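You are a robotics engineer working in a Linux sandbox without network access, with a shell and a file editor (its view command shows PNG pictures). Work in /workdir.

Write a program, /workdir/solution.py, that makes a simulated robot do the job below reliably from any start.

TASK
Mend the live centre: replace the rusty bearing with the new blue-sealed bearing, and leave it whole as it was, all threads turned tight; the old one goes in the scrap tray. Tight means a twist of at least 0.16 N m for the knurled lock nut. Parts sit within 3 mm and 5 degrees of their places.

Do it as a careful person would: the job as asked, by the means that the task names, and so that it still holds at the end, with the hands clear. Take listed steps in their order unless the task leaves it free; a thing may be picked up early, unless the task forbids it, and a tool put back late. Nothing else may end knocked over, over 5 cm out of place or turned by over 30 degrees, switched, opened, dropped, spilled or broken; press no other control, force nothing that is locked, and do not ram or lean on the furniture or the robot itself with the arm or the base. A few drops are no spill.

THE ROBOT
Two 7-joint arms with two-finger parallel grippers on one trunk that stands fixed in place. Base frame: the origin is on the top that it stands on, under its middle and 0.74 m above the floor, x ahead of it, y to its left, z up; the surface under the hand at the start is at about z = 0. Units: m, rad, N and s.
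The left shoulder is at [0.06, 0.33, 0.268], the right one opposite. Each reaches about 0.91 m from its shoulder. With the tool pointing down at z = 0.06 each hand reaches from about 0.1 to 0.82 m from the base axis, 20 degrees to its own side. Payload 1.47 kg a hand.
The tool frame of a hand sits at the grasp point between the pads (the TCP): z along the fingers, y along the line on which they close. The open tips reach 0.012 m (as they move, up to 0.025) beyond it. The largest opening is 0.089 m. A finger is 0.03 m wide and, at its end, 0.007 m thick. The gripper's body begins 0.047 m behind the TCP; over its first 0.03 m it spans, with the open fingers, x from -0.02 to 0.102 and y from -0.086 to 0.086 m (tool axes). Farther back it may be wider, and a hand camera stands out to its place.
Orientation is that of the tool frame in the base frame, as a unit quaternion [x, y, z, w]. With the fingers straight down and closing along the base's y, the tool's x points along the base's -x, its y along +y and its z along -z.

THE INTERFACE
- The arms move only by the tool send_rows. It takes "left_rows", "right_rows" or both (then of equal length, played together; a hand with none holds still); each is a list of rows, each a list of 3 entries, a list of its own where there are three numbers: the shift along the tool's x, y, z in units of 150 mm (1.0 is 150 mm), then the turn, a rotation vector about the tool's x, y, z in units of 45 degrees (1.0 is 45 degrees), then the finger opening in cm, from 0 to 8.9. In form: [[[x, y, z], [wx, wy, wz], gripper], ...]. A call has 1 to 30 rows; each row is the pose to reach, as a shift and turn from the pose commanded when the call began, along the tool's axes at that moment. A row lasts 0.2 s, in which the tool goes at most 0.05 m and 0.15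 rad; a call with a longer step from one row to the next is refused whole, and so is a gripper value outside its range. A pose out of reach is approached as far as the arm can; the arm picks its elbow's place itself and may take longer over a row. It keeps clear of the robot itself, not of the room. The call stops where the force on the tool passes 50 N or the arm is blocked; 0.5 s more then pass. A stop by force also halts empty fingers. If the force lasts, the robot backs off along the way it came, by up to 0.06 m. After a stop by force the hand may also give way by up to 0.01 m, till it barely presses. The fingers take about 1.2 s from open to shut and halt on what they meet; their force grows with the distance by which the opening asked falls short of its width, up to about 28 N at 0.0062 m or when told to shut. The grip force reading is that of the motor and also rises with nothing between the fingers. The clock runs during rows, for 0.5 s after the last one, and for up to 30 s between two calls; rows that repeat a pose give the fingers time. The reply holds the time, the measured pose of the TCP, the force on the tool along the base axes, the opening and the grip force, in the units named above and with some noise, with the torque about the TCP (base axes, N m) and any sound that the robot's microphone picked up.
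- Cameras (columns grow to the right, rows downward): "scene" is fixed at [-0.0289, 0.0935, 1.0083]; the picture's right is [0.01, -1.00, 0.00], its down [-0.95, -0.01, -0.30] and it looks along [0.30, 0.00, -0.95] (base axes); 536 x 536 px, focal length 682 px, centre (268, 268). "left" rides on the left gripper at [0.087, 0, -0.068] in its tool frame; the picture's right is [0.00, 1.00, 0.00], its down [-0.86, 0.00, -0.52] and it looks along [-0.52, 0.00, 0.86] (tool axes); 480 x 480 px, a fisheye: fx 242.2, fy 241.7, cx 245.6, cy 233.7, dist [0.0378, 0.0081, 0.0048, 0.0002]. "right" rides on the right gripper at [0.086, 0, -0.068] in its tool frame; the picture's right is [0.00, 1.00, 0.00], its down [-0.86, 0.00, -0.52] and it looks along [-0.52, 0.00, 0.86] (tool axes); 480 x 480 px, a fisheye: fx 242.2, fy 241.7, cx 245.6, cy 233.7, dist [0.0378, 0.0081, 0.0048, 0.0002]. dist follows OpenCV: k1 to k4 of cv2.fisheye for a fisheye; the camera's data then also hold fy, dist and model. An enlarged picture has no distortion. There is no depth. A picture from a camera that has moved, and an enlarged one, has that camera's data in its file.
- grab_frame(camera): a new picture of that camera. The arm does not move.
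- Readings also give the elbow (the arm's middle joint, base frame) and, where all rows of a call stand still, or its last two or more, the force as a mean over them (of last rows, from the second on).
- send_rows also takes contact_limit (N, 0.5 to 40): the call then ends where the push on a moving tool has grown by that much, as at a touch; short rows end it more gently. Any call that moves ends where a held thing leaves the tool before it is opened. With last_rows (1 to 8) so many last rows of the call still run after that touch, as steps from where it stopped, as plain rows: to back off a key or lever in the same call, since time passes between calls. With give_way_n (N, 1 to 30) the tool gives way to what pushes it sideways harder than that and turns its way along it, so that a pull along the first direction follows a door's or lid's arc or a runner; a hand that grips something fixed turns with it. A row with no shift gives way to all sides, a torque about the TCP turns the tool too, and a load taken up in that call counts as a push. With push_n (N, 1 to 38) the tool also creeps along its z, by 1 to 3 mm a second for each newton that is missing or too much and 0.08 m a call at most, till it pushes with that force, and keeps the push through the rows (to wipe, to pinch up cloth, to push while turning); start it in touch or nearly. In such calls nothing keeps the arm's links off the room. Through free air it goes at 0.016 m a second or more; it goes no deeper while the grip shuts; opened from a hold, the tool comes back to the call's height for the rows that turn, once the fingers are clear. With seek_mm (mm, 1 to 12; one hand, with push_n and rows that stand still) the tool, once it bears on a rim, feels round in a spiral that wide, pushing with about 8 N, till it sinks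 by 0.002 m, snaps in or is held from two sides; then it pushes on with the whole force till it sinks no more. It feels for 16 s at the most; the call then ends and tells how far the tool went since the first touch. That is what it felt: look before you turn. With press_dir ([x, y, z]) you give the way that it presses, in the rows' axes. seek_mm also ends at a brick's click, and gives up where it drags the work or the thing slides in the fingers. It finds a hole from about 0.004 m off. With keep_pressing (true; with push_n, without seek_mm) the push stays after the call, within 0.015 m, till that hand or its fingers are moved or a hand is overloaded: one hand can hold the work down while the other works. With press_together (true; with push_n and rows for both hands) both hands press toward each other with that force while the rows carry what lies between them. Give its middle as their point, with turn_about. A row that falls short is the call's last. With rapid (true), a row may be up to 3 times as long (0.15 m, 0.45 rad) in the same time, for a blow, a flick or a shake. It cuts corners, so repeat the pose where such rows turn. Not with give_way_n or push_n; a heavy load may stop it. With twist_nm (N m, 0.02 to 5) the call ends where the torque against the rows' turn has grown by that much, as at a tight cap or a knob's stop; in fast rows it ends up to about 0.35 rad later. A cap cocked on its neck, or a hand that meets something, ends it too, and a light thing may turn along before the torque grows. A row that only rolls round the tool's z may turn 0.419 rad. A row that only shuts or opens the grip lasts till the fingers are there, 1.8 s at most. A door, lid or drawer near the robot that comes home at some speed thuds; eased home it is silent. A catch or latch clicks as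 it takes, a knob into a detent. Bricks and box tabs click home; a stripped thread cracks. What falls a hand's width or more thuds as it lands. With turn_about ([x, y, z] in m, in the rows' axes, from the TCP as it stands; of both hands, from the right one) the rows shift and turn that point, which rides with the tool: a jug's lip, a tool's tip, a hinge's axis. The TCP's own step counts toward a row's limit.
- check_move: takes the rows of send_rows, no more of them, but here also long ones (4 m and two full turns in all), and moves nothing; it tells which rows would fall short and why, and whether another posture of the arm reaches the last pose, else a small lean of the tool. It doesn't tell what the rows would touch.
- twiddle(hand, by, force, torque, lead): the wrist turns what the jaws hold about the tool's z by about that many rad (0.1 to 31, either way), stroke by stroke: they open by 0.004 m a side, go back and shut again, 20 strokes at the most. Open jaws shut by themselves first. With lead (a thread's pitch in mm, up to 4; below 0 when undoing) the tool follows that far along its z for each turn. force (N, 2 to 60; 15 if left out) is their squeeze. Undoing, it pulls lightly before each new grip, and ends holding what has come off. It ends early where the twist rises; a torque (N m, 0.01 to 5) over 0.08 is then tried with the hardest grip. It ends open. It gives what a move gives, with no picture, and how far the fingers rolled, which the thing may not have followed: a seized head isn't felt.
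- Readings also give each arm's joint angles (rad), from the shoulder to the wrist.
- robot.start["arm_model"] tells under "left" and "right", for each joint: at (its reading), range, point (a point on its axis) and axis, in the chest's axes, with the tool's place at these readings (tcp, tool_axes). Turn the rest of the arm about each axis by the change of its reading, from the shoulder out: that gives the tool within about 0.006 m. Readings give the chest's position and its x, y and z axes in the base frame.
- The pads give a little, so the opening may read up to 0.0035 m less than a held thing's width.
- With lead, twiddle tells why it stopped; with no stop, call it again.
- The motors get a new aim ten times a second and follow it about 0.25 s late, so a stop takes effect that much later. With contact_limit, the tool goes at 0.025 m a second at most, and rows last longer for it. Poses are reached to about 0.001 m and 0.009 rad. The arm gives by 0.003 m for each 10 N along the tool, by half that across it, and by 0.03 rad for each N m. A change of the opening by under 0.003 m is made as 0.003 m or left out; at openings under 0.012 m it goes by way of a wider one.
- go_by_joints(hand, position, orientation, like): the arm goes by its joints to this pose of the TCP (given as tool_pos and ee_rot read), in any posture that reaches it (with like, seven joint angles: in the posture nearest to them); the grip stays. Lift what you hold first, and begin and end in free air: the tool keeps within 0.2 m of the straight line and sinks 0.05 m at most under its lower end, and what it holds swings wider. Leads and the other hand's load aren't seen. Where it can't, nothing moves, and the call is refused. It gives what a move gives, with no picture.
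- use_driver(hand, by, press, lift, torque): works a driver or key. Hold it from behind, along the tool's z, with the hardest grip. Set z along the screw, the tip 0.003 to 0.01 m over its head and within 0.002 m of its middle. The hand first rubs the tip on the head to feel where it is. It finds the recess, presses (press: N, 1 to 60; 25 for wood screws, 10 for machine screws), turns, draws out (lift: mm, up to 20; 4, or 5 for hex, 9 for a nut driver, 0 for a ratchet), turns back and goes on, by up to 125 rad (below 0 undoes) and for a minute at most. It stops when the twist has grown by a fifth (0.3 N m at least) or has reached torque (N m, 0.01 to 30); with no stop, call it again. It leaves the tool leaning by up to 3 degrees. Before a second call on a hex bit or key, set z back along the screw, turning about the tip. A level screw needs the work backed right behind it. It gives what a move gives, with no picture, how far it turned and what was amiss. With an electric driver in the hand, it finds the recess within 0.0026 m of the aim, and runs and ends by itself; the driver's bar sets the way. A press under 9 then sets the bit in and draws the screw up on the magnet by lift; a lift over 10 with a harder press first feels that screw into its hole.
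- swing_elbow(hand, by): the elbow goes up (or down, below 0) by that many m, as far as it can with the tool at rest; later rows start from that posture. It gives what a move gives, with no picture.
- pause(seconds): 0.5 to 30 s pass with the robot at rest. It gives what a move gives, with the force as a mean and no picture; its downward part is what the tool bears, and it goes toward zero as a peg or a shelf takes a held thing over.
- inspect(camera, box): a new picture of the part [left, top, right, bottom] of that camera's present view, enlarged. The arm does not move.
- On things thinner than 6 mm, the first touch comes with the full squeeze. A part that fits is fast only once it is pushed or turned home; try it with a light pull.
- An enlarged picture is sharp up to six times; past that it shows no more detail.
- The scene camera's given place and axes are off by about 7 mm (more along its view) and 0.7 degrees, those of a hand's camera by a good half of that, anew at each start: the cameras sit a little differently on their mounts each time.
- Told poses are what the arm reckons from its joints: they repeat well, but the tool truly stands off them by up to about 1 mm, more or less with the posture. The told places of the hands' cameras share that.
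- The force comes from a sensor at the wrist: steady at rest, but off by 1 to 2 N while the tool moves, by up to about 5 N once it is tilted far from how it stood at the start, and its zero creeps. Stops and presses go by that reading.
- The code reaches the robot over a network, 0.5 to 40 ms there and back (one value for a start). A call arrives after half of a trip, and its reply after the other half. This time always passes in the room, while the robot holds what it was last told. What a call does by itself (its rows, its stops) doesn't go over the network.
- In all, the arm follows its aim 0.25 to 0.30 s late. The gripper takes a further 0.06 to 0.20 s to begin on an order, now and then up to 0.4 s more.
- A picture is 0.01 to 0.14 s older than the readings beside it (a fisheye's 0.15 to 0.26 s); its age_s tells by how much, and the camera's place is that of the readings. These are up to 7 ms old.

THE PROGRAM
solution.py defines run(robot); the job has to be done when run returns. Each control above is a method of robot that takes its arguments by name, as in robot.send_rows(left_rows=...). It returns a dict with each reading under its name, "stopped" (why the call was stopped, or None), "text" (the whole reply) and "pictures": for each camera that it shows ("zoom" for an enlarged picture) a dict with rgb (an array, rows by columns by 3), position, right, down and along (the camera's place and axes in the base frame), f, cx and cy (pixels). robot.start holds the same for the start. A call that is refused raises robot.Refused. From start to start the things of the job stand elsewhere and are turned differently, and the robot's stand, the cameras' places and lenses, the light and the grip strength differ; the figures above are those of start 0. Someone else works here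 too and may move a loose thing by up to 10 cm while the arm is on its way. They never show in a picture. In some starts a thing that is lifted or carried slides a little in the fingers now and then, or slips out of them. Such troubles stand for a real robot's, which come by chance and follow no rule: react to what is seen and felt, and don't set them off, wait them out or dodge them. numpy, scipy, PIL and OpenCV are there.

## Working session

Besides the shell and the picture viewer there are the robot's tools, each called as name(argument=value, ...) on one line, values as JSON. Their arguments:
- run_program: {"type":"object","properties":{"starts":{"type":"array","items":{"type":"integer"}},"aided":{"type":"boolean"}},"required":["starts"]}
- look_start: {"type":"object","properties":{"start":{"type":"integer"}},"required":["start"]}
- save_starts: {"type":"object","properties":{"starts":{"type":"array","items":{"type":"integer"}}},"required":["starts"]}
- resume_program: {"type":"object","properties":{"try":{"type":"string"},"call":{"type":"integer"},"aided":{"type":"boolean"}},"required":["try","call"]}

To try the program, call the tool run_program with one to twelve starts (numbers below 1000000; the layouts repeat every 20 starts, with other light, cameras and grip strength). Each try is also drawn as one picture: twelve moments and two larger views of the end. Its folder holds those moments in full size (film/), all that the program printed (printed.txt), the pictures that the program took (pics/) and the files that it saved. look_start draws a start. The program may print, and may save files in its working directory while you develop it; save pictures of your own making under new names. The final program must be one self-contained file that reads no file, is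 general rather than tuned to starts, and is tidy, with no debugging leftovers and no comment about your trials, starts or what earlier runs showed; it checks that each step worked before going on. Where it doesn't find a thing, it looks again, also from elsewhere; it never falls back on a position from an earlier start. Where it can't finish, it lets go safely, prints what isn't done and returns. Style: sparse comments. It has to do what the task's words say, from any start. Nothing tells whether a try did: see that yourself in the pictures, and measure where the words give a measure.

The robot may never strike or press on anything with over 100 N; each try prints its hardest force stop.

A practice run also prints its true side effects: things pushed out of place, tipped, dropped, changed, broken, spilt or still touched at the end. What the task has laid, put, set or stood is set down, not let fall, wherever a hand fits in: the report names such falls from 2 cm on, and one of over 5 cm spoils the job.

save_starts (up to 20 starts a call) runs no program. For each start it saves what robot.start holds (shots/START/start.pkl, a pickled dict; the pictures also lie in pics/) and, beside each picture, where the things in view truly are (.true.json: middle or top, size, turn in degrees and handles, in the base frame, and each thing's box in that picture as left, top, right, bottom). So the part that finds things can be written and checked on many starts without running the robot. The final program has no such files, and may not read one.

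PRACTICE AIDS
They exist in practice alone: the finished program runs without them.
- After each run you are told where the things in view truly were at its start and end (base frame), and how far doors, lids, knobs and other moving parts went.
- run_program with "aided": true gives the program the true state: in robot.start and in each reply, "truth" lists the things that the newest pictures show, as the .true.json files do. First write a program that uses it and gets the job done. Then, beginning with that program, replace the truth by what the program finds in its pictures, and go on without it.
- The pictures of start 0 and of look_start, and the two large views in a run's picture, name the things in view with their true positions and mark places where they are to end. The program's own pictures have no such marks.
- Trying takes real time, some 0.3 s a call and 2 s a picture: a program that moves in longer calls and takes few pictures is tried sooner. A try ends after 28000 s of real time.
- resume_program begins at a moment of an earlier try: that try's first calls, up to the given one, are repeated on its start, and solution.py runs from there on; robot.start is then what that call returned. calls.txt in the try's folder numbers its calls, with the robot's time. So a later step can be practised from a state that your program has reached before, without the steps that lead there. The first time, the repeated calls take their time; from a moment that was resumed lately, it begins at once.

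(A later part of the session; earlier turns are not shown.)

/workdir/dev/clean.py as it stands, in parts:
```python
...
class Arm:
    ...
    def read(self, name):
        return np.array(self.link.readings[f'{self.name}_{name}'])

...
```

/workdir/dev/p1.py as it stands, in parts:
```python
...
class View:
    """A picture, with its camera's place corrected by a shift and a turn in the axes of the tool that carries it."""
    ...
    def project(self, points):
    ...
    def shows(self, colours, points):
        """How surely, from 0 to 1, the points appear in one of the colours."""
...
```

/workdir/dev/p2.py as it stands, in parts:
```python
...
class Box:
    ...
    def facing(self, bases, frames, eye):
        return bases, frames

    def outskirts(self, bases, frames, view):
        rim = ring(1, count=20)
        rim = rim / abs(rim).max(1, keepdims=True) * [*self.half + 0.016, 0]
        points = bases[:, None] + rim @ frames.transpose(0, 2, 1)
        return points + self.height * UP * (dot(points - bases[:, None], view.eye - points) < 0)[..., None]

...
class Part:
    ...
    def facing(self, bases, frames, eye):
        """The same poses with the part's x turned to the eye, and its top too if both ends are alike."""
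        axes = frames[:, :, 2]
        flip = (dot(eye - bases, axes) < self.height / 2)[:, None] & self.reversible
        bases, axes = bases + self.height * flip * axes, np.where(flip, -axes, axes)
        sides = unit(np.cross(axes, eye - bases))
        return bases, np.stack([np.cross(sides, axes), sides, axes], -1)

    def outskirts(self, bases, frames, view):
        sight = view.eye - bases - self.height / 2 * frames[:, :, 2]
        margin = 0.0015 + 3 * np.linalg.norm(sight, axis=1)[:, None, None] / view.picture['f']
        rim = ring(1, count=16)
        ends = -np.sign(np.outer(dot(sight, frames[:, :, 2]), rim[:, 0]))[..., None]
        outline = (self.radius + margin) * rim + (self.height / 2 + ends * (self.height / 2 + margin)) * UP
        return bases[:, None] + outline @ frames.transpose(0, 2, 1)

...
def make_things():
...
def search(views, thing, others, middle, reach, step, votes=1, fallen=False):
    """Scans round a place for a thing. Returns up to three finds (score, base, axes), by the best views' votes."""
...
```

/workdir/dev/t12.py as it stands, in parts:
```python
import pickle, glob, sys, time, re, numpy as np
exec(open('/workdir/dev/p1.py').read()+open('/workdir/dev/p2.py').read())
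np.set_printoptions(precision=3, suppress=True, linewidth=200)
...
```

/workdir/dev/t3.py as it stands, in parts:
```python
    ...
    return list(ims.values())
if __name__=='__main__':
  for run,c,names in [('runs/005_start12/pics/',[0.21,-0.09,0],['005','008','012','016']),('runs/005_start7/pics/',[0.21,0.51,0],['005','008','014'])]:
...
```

```bash
cd /workdir; grep -nE "UPSET|RESULT|FAIL|search|examine|stop|Trying" runs/017_start8/printed.txt | cut -c1-330 | head -130
```

```text
4:      #180 291.6 send14 p=[0.1233, 0.1973, 0.0263] yaw=180 tilt=58.6 F=[-0.6, -1.1, 0.6] Tz=-0.070 w=0.0301 {'contact_limit': 4} stopped in row 12 (right hand): the force on the tool change
6:UPSET spacer lie {'name': 'brass spacer', 'centre': [0.1, 0.195, 0.015], 'size': [0.03, 0.03, 0.018], 'yaw': 90.0, 'tilt': 90, 'foot_top_z': [-0.006, 0.036], 'clock': 296.6}
7:Trying again: test.
22:   search spacer 3 views 0.5 1.1s [('0.79', array([0.1006, 0.1948, 0.015 ]), array([1., 0., 0.]))]
28:   search spacer 3 views 0.02 0.1s [('0.94', array([0.1016, 0.195 , 0.015 ]), array([1., 0., 0.]))]
29:   examine spacer True [0.1006 0.1948 0.015 ] est [0.0926 0.195  0.015 ] true [0.1, 0.195, 0.015] tilt 90 z [-0.006, 0.036] @335 err [1.6 0.  0. ] [1. 0. 0.]
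44:      #221 356.6 send11 p=[0.2646, 0.2118, 0.0298] yaw=-22 tilt=25.9 F=[-0.5, -0.8, 0.9] Tz=-0.010 w=0.0295 {'contact_limit': 4} stopped in row 11 (right hand): the force on the tool change
47:RESULT spacer lie [0.2514 0.2174 0.    ] {'name': 'brass spacer', 'centre': [0.249, 0.218, 0.009], 'size': [0.03, 0.03, 0.018], 'yaw': -60.0, 'tilt': 0, 'foot_top_z': [0.0, 0.018], 'clock': 361.3}
55:      #241 384.8 send14 p=[0.0557, 0.1553, 0.0264] yaw=-180 tilt=58.8 F=[-0.7, -0.6, 1.0] Tz=-0.030 w=0.0292 {'contact_limit': 4} stopped in row 11 (right hand): the force on the tool change
57:UPSET lock nut lie {'name': 'knurled lock nut', 'centre': [0.054, 0.15, 0.007], 'size': [0.03, 0.03, 0.013], 'yaw': -80.0, 'tilt': 180, 'foot_top_z': [0.0, 0.013], 'clock': 389.9}
58:Trying again: test.
69:   search lock nut 1 views 0.5 1.1s [('1.00', array([0.0586, 0.148 , 0.0148]), array([0.71, 0.71, 0.  ])), ('0.51', array([-0.0414,  0.0224,  0.0148]), array([-0.71,  0.71,  0.  ])), ('0.47', array([ 0.0141, -0.2265,  0.0148]), array([0., 1., 0.]))]
73:   search lock nut 3 views 0.02 0.1s [('0.94', array([0.0558, 0.1498, 0.0065]), array([0., 0., 1.]))]
74:   examine lock nut True [0.0586 0.148  0.0148] est [0.0558 0.1498 0.    ] true [0.054, 0.15, 0.007] tilt 180 z [0.0, 0.013] @413 err [ 1.8 -0.2 -0.5] [0. 0. 1.]
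110:      #279 431.9 send11 p=[0.057, 0.1087, 0.03] yaw=0 tilt=11.4 F=[-0.1, 0.0, 0.7] Tz=0.000 w=0.0292 {'contact_limit': 4} stopped in row 11 (right hand): the force on the tool change
113:RESULT lock nut lie [0.0588 0.1084 0.    ] {'name': 'knurled lock nut', 'centre': [0.057, 0.108, 0.007], 'size': [0.03, 0.03, 0.013], 'yaw': -103.0, 'tilt': 180, 'foot_top_z': [0.0, 0.013], 'clock': 431.9}
122:UPSET red bearing lean {'name': 'red-sealed bearing', 'centre': [0.177, 0.158, 0.006], 'size': [0.035, 0.035, 0.011], 'yaw': -68.0, 'tilt': 0, 'foot_top_z': [0.0, 0.011], 'clock': 431.9}
123:Trying again: test.
138:   search red bearing 5 views 0.5 0.5s [('0.88', array([ 0.1623, -0.0669,  0.015 ]), array([-0.61,  0.  ,  0.8 ])), ('0.27', array([ 0.2183, -0.3669,  0.019 ]), array([-0.23, -0.56,  0.8 ])), ('0.24', array([ 0.1563, -0.3309,  0.0175]), array([-0.92,  0.38,  0.  ]))]
147:   search red bearing 6 views 0.02 0.2s [('0.95', array([ 0.1603, -0.0674,  0.015 ]), array([-0.61,  0.  ,  0.8 ]))]
148:   examine red bearing True [ 0.1623 -0.0669  0.015 ] est [ 0.1636 -0.0674  0.0106] true [0.177, 0.158, 0.006] tilt 0 z [0.0, 0.011] @432 err [ -16.7 -225.4    9. ] [-0.6052  0.      0.7961]
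165:      #353 514.8 send11 p=[0.1786, 0.1512, 0.0267] yaw=-90 tilt=5.9 F=[-0.4, 0.5, 0.5] Tz=0.020 w=0.0347 {'contact_limit': 4} stopped in row 11 (right hand): the force on the tool change
168:RESULT red bearing lean [0.1783 0.1579 0.    ] {'name': 'red-sealed bearing', 'centre': [0.177, 0.158, 0.006], 'size': [0.035, 0.035, 0.011], 'yaw': -68.0, 'tilt': 0, 'foot_top_z': [0.0, 0.011], 'clock': 431.9}
177:      #373 539.9 send12 p=[0.2172, -0.1309, 0.0493] yaw=90 tilt=0.2 F=[-0.2, 0.0, -0.7] Tz=0.010 w=0.0416 {'contact_limit': 5} stopped in row 12 (right hand): the force on the tool change
178:UPSET blue bearing plate {'name': 'blue-sealed bearing', 'centre': [0.163, 0.048, 0.006], 'size': [0.042, 0.042, 0.012], 'yaw': -150.0, 'tilt': 0, 'foot_top_z': [0.0, 0.012], 'clock': 431.9}
179:Trying again: test.
194:   search blue bearing 5 views 0.5 0.9s [('0.53', array([ 0.218 , -0.1337,  0.02  ]), array([0., 0., 1.])), ('0.34', array([ 0.186 , -0.1297,  0.035 ]), array([0.38, 0.92, 0.  ])), ('0.31', array([ 0.258 , -0.1017,  0.021 ]), array([1., 0., 0.]))]
201:   search blue bearing 4 views 0.02 0.2s [('0.24', array([ 0.213 , -0.1462,  0.035 ]), array([1., 0., 0.]))]
202:   examine blue bearing False [ 0.218  -0.1337  0.02  ]  
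207:   search blue bearing 4 views 0.02 0.2s [('0.20', array([ 0.1788, -0.1407,  0.028 ]), array([0.38, 0.92, 0.  ])), ('0.20', array([ 0.2035, -0.1422,  0.035 ]), array([-0.92,  0.38,  0.  ]))]
208:   examine blue bearing False [ 0.186  -0.1297  0.035 ]  
216:   search blue bearing 5 views 0.02 0.3s [('0.23', array([ 0.2579, -0.1138,  0.0218]), array([-0.38,  0.92,  0.  ])), ('0.20', array([ 0.2598, -0.0871,  0.0072]), array([0., 0., 1.]))]
217:   examine blue bearing False [ 0.258  -0.1017  0.021 ]  
219:   search blue bearing 1 views 0.5 0.2s [('0.67', array([ 0.2232, -0.132 ,  0.02  ]), array([0., 0., 1.])), ('0.38', array([ 0.1792, -0.04  ,  0.035 ]), array([-0.38,  0.92,  0.  ])), ('0.32', array([ 0.1752, -0.14  ,  0.035 ]), array([0.71, 0.71, 0.  ]))]
226:   search blue bearing 4 views 0.02 0.2s [('0.24', array([ 0.2212, -0.1475,  0.035 ]), array([1., 0., 0.]))]
227:   examine blue bearing False [ 0.2232 -0.132   0.02  ]  
236:   search blue bearing 6 views 0.02 0.3s [('0.29', array([ 0.1787, -0.0397,  0.02  ]), array([0., 0., 1.])), ('0.23', array([ 0.1597, -0.0595,  0.006 ]), array([0., 0., 1.])), ('0.21', array([ 0.1982, -0.0225,  0.021 ]), array([1., 0., 0.]))]
237:   examine blue bearing False [ 0.1792 -0.04    0.035 ]  
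245:   search blue bearing 5 views 0.02 0.2s [('0.22', array([ 0.1802, -0.144 ,  0.028 ]), array([0., 1., 0.])), ('0.22', array([ 0.1594, -0.1247,  0.006 ]), array([0., 0., 1.]))]
246:   examine blue bearing False [ 0.1752 -0.14    0.035 ]  
251:   search blue bearing 4 views 0.5 0.4s [('0.50', array([ 0.215, -0.13 ,  0.02 ]), array([0., 0., 1.])), ('0.30', array([ 0.219, -0.162,  0.021]), array([0.92, 0.38, 0.  ])), ('0.30', array([ 0.183, -0.15 ,  0.035]), array([-0.38,  0.92,  0.  ]))]
258:   search blue bearing 4 views 0.02 0.2s [('0.24', array([ 0.2212, -0.1335,  0.02  ]), array([0., 0., 1.]))]
259:   examine blue bearing False [ 0.215 -0.13   0.02 ]  
266:   search blue bearing 4 views 0.02 0.2s [('0.22', array([ 0.2155, -0.1483,  0.033 ]), array([1., 0., 0.]))]
267:   examine blue bearing False [ 0.219 -0.162  0.021]  
277:   search blue bearing 5 views 0.02 0.2s [('0.23', array([ 0.1911, -0.1522,  0.0245]), array([0., 1., 0.]))]
278:   examine blue bearing False [ 0.183 -0.15   0.035]  
285:   search blue bearing 2 views 0.5 0.2s [('0.34', array([ 0.2188, -0.132 ,  0.02  ]), array([0., 0., 1.]))]
294:   search blue bearing 4 views 0.02 0.2s [('0.24', array([ 0.2358, -0.1415,  0.02  ]), array([0., 0., 1.]))]
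295:   examine blue bearing False [ 0.2188 -0.132   0.02  ]  
300:   search blue bearing 2 views 0.5 0.3s [('0.38', array([ 0.1854, -0.0413,  0.035 ]), array([-0.92,  0.38,  0.  ])), ('0.36', array([ 0.2468, -0.04  ,  0.035 ]), array([0.92, 0.38, 0.  ])), ('0.35', array([ 0.2188, -0.136 ,  0.035 ]), array([0., 1., 0.]))]
310:   search blue bearing 6 views 0.02 0.2s [('0.30', array([ 0.1819, -0.0433,  0.035 ]), array([-0.92,  0.38,  0.  ])), ('0.23', array([ 0.2021, -0.0242,  0.021 ]), array([1., 0., 0.]))]
311:   examine blue bearing False [ 0.1854 -0.0413  0.035 ]  
318:   search blue bearing 4 views 0.02 0.2s [('0.27', array([ 0.2428, -0.0366,  0.035 ]), array([0.38, 0.92, 0.  ])), ('0.25', array([ 0.2628, -0.0555,  0.006 ]), array([0., 0., 1.]))]
319:   examine blue bearing False [ 0.2468 -0.04    0.035 ]  
326:   search blue bearing 4 views 0.02 0.2s [('0.26', array([ 0.2213, -0.1485,  0.035 ]), array([1., 0., 0.]))]
327:   examine blue bearing False [ 0.2188 -0.136   0.035 ]  
332:   search blue bearing 2 views 0.5 0.3s [('0.37', array([ 0.243, -0.038,  0.035]), array([-0.38,  0.92,  0.  ])), ('0.33', array([ 0.185, -0.034,  0.035]), array([-0.71,  0.71,  0.  ])), ('0.28', array([ 0.219, -0.138,  0.02 ]), array([0., 0., 1.]))]
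342:   search blue bearing 5 views 0.02 0.2s [('0.27', array([ 0.2427, -0.0346,  0.035 ]), array([0.38, 0.92, 0.  ])), ('0.23', array([ 0.2606, -0.0551,  0.006 ]), array([0., 0., 1.]))]
343:   examine blue bearing False [ 0.243 -0.038  0.035]  
352:   search blue bearing 6 views 0.02 0.3s [('0.32', array([ 0.1872, -0.036 ,  0.035 ]), array([0., 1., 0.]))]
353:   examine blue bearing False [ 0.185 -0.034  0.035]  
360:   search blue bearing 4 views 0.02 0.2s [('0.24', array([ 0.2285, -0.139 ,  0.035 ]), array([0., 1., 0.]))]
361:   examine blue bearing False [ 0.219 -0.138  0.02 ]  
364:   search blue bearing 2 views 0.5 0.2s [('0.45', array([ 0.2232, -0.132 ,  0.02  ]), array([0., 0., 1.])), ('0.34', array([ 0.2392, -0.036 ,  0.035 ]), array([0.38, 0.92, 0.  ])), ('0.29', array([ 0.1792, -0.14  ,  0.035 ]), array([0.38, 0.92, 0.  ]))]
371:   search blue bearing 4 views 0.02 0.2s [('0.24', array([ 0.2311, -0.1409,  0.02  ]), array([0., 0., 1.]))]
372:   examine blue bearing False [ 0.2232 -0.132   0.02  ]  
382:   search blue bearing 5 views 0.02 0.2s [('0.27', array([ 0.2454, -0.0365,  0.035 ]), array([0., 1., 0.])), ('0.22', array([ 0.2199, -0.0237,  0.021 ]), array([1., 0., 0.]))]
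383:   examine blue bearing False [ 0.2392 -0.036   0.035 ]  
393:   search blue bearing 5 views 0.02 0.2s [('0.22', array([ 0.1724, -0.1339,  0.0294]), array([0., 1., 0.])), ('0.22', array([ 0.1964, -0.1591,  0.021 ]), array([0.71, 0.71, 0.  ]))]
394:   examine blue bearing False [ 0.1792 -0.14    0.035 ]  
395:FAIL blue bearing plate the blue bearing is not to be found
416:      #754 908.0 send14 p=[0.2776, 0.0794, 0.035] yaw=45 tilt=50.0 F=[0.5, -0.4, -2.5] Tz=0.010 w=0.0520 {'contact_limit': 4} stopped in row 14 (right hand): the force on the tool change
421:UPSET cone head lie {'name': 'cone head', 'centre': [0.283, 0.086, 0.044], 'size': [0.052, 0.052, 0.089], 'yaw': -67.0, 'tilt': 0, 'foot_top_z': [0.0, 0.089], 'clock': 431.9}
422:Trying again: test.
439:   search cone head 5 views 0.5 6.0s [('0.97', array([0.2849, 0.0879, 0.026 ]), array([-0.71, -0.71,  0.  ])), ('0.67', array([0.3089, 0.1119, 0.026 ]), array([-0.71, -0.71,  0.  ])), ('0.50', array([ 0.4009, -0.1021,  0.026 ]), array([ 0.92, -0.38,  0.  ]))]
445:   search cone head 3 views 0.02 0.0s [('0.57', array([0.2874, 0.0859, 0.026 ]), array([-0.71, -0.71,  0.  ]))]
446:   examine cone head False [0.2849 0.0879 0.026 ]  
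454:   search cone head 3 views 0.02 0.0s [('0.53', array([0.3092, 0.1091, 0.026 ]), array([-0.71, -0.71,  0.  ]))]
455:   examine cone head False [0.3089 0.1119 0.026 ]  
465:   search cone head 7 views 0.02 0.1s []
466:   examine cone head False [ 0.4009 -0.1021  0.026 ]  
468:   search cone head 1 views 0.5 1.0s [('0.63', array([ 0.3092, -0.192 ,  0.026 ]), array([ 0.92, -0.38,  0.  ])), ('0.62', array([ 0.3232, -0.146 ,  0.026 ]), array([ 0.92, -0.38,  0.  ])), ('0.61', array([ 0.3012, -0.22  ,  0.026 ]), array([ 0.92, -0.38,  0.  ]))]
474:   search cone head 3 views 0.02 0.0s []
475:   examine cone head False [ 0.3092 -0.192   0.026 ]  
481:   search cone head 3 views 0.02 0.0s []
482:   examine cone head False [ 0.3232 -0.146   0.026 ]  
489:   search cone head 4 views 0.02 0.0s []
490:   examine cone head False [ 0.3012 -0.22    0.026 ]  
495:   search cone head 4 views 0.5 3.9s [('0.59', array([ 0.371, -0.234,  0.026]), array([ 0.71, -0.71,  0.  ])), ('0.58', array([ 0.409, -0.574,  0.026]), array([-0., -1.,  0.])), ('0.50', array([ 0.377, -0.194,  0.026]), array([ 0.92, -0.38,  0.  ]))]
506:   search cone head 8 views 0.02 0.1s []
507:   examine cone head False [ 0.371 -0.234  0.026]  
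518:   search cone head 8 views 0.02 0.1s []
519:   examine cone head False [ 0.409 -0.574  0.026]  
530:   search cone head 8 views 0.02 0.1s []
531:   examine cone head False [ 0.377 -0.194  0.026]  
539:   search cone head 3 views 0.5 2.9s [('0.63', array([ 0.1548, -0.382 ,  0.0445]), array([0., 0., 1.])), ('0.46', array([ 0.4388, -0.58  ,  0.026 ]), array([0.92, 0.38, 0.  ])), ('0.42', array([ 0.1548, -0.348 ,  0.0445]), array([0., 0., 1.]))]
543:   search cone head 3 views 0.02 0.0s []
544:   examine cone head False [ 0.1548 -0.382   0.0445]  
551:      #981 1165.3 go_b p=[0.6129, -0.4736, 0.3277] yaw=25 tilt=3.1 F=[0.0, 1.8, -0.8] Tz=0.020 w=0.0239  stopped (right hand): the force on the tool passed its limit
552:      #982 1166.5 go_b p=[0.6107, -0.4658, 0.3271] yaw=20 tilt=5.0 F=[-0.2, 2.3, -0.7] Tz=-0.030 w=0.0239  stopped (right hand): the force on the tool passed its limit
553:      #983 1167.6 go_b p=[0.6088, -0.4608, 0.3269] yaw=14 tilt=6.6 F=[-0.6, 0.4, -0.2] Tz=0.050 w=0.0239  stopped (right hand): the force on the tool passed its limit
555:   search cone head 5 views 0.02 0.0s []
556:   examine cone head False [ 0.4388 -0.58    0.026 ]  
560:   search cone head 3 views 0.02 0.0s []
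561:   examine cone head False [ 0.1548 -0.348   0.0445]  
564:   search cone head 2 views 0.5 2.2s [('0.84', array([0.2868, 0.084 , 0.026 ]), array([-0.71, -0.71,  0.  ])), ('0.60', array([0.3108, 0.108 , 0.026 ]), array([-0.71, -0.71,  0.  ])), ('0.45', array([ 0.4038, -0.099 ,  0.026 ]), array([ 0.92, -0.38,  0.  ]))]
569:   search cone head 4 views 0.02 0.0s [('0.40', array([0.2878, 0.085 , 0.026 ]), array([-0.71, -0.71,  0.  ]))]
570:   examine cone head False [0.2868 0.084  0.026 ]  
575:   search cone head 4 views 0.02 0.0s [('0.32', array([0.3088, 0.1102, 0.026 ]), array([-0.71, -0.71,  0.  ]))]
576:   examine cone head False [0.3108 0.108  0.026 ]  
588:   search cone head 7 views 0.02 0.1s []
589:   examine cone head False [ 0.4038 -0.099   0.026 ]  
594:   search cone head 2 views 0.5 2.2s [('0.95', array([0.287, 0.086, 0.026]), array([-0.71, -0.71,  0.  ])), ('0.50', array([0.309, 0.112, 0.026]), array([-0.71, -0.71,  0.  ])), ('0.43', array([0.543, 0.142, 0.026]), array([-0., -1.,  0.]))]
599:   search cone head 4 views 0.02 0.0s [('0.32', array([0.288, 0.084, 0.026]), array([-0.71, -0.71,  0.  ]))]
600:   examine cone head False [0.287 0.086 0.026]  
605:   search cone head 4 views 0.02 0.0s [('0.38', array([0.3085, 0.11  , 0.026 ]), array([-0.71, -0.71,  0.  ]))]
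606:   examine cone head False [0.309 0.112 0.026]  
610:   search cone head 3 views 0.02 0.0s []
611:   examine cone head False [0.543 0.142 0.026]  
614:   search cone head 2 views 0.5 1.9s [('0.48', array([0.2992, 0.102 , 0.026 ]), array([0.71, 0.71, 0.  ])), ('0.37', array([0.2672, 0.068 , 0.0445]), array([0., 0., 1.])), ('0.31', array([0.2652, 0.102 , 0.026 ]), array([ 0.92, -0.38,  0.  ]))]
619:   search cone head 4 views 0.02 0.0s [('0.66', array([0.2867, 0.0865, 0.026 ]), array([-0.71, -0.71,  0.  ])), ('0.52', array([0.3084, 0.1098, 0.026 ]), array([-0.71, -0.71,  0.  ]))]
620:   examine cone head True [0.2992 0.102  0.026 ] est [0.3181 0.118  0.026 ] true [0.283, 0.086, 0.044] tilt 0 z [0.0, 0.089] @432 err [  3.7   0.5 -18. ] [-0.7071 -0.7071  0.    ]
638:      #1118 1326.7 send11 p=[0.2901, 0.0881, 0.0601] yaw=23 tilt=29.9 F=[0.0, -0.3, -5.8] Tz=0.000 w=0.0520 {'contact_limit': 4} stopped in row 11 (right hand): the force on the tool change
641:RESULT cone head lie [0.2837 0.0856 0.    ] {'name': 'cone head', 'centre': [0.283, 0.086, 0.044], 'size': [0.052, 0.052, 0.089], 'yaw': -67.0, 'tilt': 0, 'foot_top_z': [0.0, 0.089], 'clock': 431.9}
```

```bash
cd /workdir; cat > dev/t14.py <<'E'
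import pickle, glob, sys, time, re, numpy as np
exec(open('/workdir/dev/p1.py').read()+open('/workdir/dev/p2.py').read())
np.set_printoptions(precision=3, suppress=True, linewidth=200)
def load(f):
    d=pickle.load(open(f,'rb'))
    things=make_things()
    for t,(b,fr) in zip(things,d['things']): t.base,t.frame=b,fr
    views=[View(p,tool,d['mount'],bench) for p,tool,bench in d['views']]
    thing=things[d['thing']]
    others=[o for o in things if o.base is not None and o is not thing]
    return d,views,thing,others
def sheet(files,out,S=320):
    rows=[]
    for f in files:
        d,views,thing,others=load(f)
        finds=search(views,thing,others,*d['args'])
        print(f,thing.name,[('%.2f'%s,b+thing.height/2*fr[:,2],fr[:,2]) for s,b,fr in finds])
        row=[]
        for v in views[:5]:
            im=v.picture['rgb'][...,::-1].copy()
            k=S/im.shape[0]; im=cv2.resize(im,(S,S))
            if finds:
                s,b,fr=finds[0]
                B,F=thing.facing(b[None],fr[None],v.eye)
                txt=[]
                for (c,p),col in zip(thing.probes,[(0,255,255),(255,0,255),(0,255,0),(255,255,255)]):
                    P=B[0]+p@F[0].T
                    txt.append('%.2f'%v.shows(c,P).mean())
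                    for u in v.project(P): cv2.circle(im,tuple((u*k).astype(int).tolist()),1,col,-1)
                P=thing.outskirts(B,F,v)[0]; txt.append('%.2f'%v.shows(thing.ground,P).mean())
                for u in v.project(P): cv2.circle(im,tuple((u*k).astype(int).tolist()),1,(0,0,255),-1)
                cv2.putText(im,' '.join(txt),(3,14),0,0.45,(255,255,255),1)
            row.append(im)
        row+= [np.zeros((S,S,3),np.uint8)]*(5-len(row))
        rows.append(np.hstack(row))
    cv2.imwrite(out,np.vstack(rows))
if __name__=='__main__':
    sheet(['/workdir/runs/%s/search_%s.pkl'%(sys.argv[1],k) for k in sys.argv[2:]],'/workdir/dev/o.png')
E
python3 dev/t14.py 017_start8 407 847 1066 1103
```

```text
/workdir/runs/017_start8/search_407.pkl blue bearing [('0.24', array([ 0.213, -0.146,  0.035]), array([1., 0., 0.]))]
/workdir/runs/017_start8/search_847.pkl cone head []
/workdir/runs/017_start8/search_1066.pkl cone head [('0.32', array([0.288, 0.084, 0.026]), array([-0.707, -0.707,  0.   ]))]
/workdir/runs/017_start8/search_1103.pkl cone head [('0.66', array([0.287, 0.087, 0.026]), array([-0.707, -0.707,  0.   ])), ('0.52', array([0.308, 0.11 , 0.026]), array([-0.707, -0.707,  0.   ]))]
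```

View /workdir/dev/o.png

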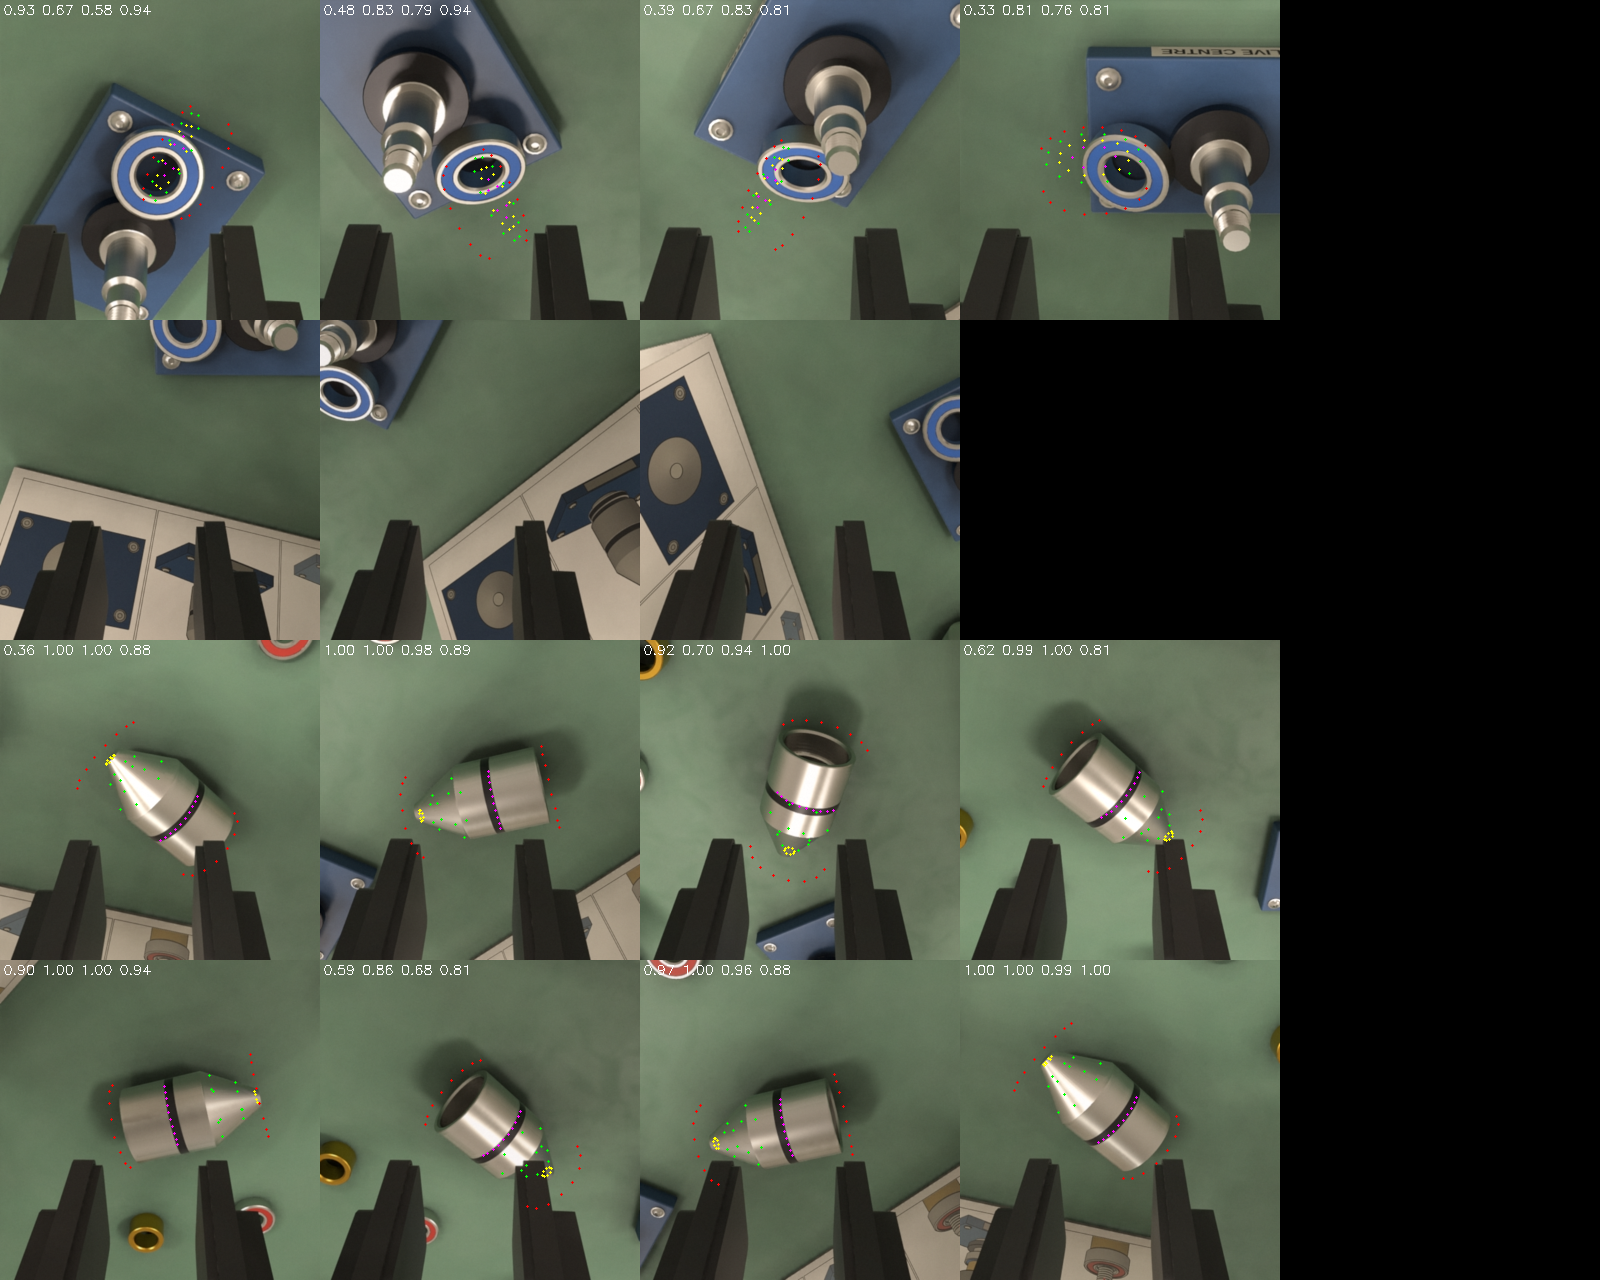

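```bash
cd /workdir; python3 dev/t14.py 017_start8 957 966 986 995 | cut -c1-200; grep -n "walls" runs/012_start8/printed.txt | cut -c1-400; ls runs/017_start8/film; cp runs/012_start8/room.png dev/room8.png
```

```text
/workdir/runs/017_start8/search_957.pkl cone head [('0.63', array([ 0.155, -0.382,  0.044]), array([0., 0., 1.])), ('0.46', array([ 0.439, -0.58 ,  0.026]), array([0.924, 0.383, 0.   ])), ('0.42', arr
/workdir/runs/017_start8/search_966.pkl cone head []
/workdir/runs/017_start8/search_986.pkl cone head []
/workdir/runs/017_start8/search_995.pkl cone head []
25:   calibrated right 0.7957909117353723 [-0.0037  0.0055  0.002  -0.0003 -0.003  -0.0057] est [ 0.211  -0.0901  0.032 ] true [0.21, -0.09, 0.076] tilt 0 z [0.032, 0.121] @36 err [ 1.  -0.1  0.5] walls [(array([-0.0024,  1.    ,  0.    ]), np.float64(0.5179556853164302)), (array([ 0.0024, -1.    , -0.    ]), np.float64(1.3230408817500998))]
00_265s.png
01_311s.png
02_368s.png
03_409s.png
04_479s.png
05_560s.png
06_654s.png
07_763s.png
08_893s.png
09_993s.png
10_1164s.png
11_1332s.png
```

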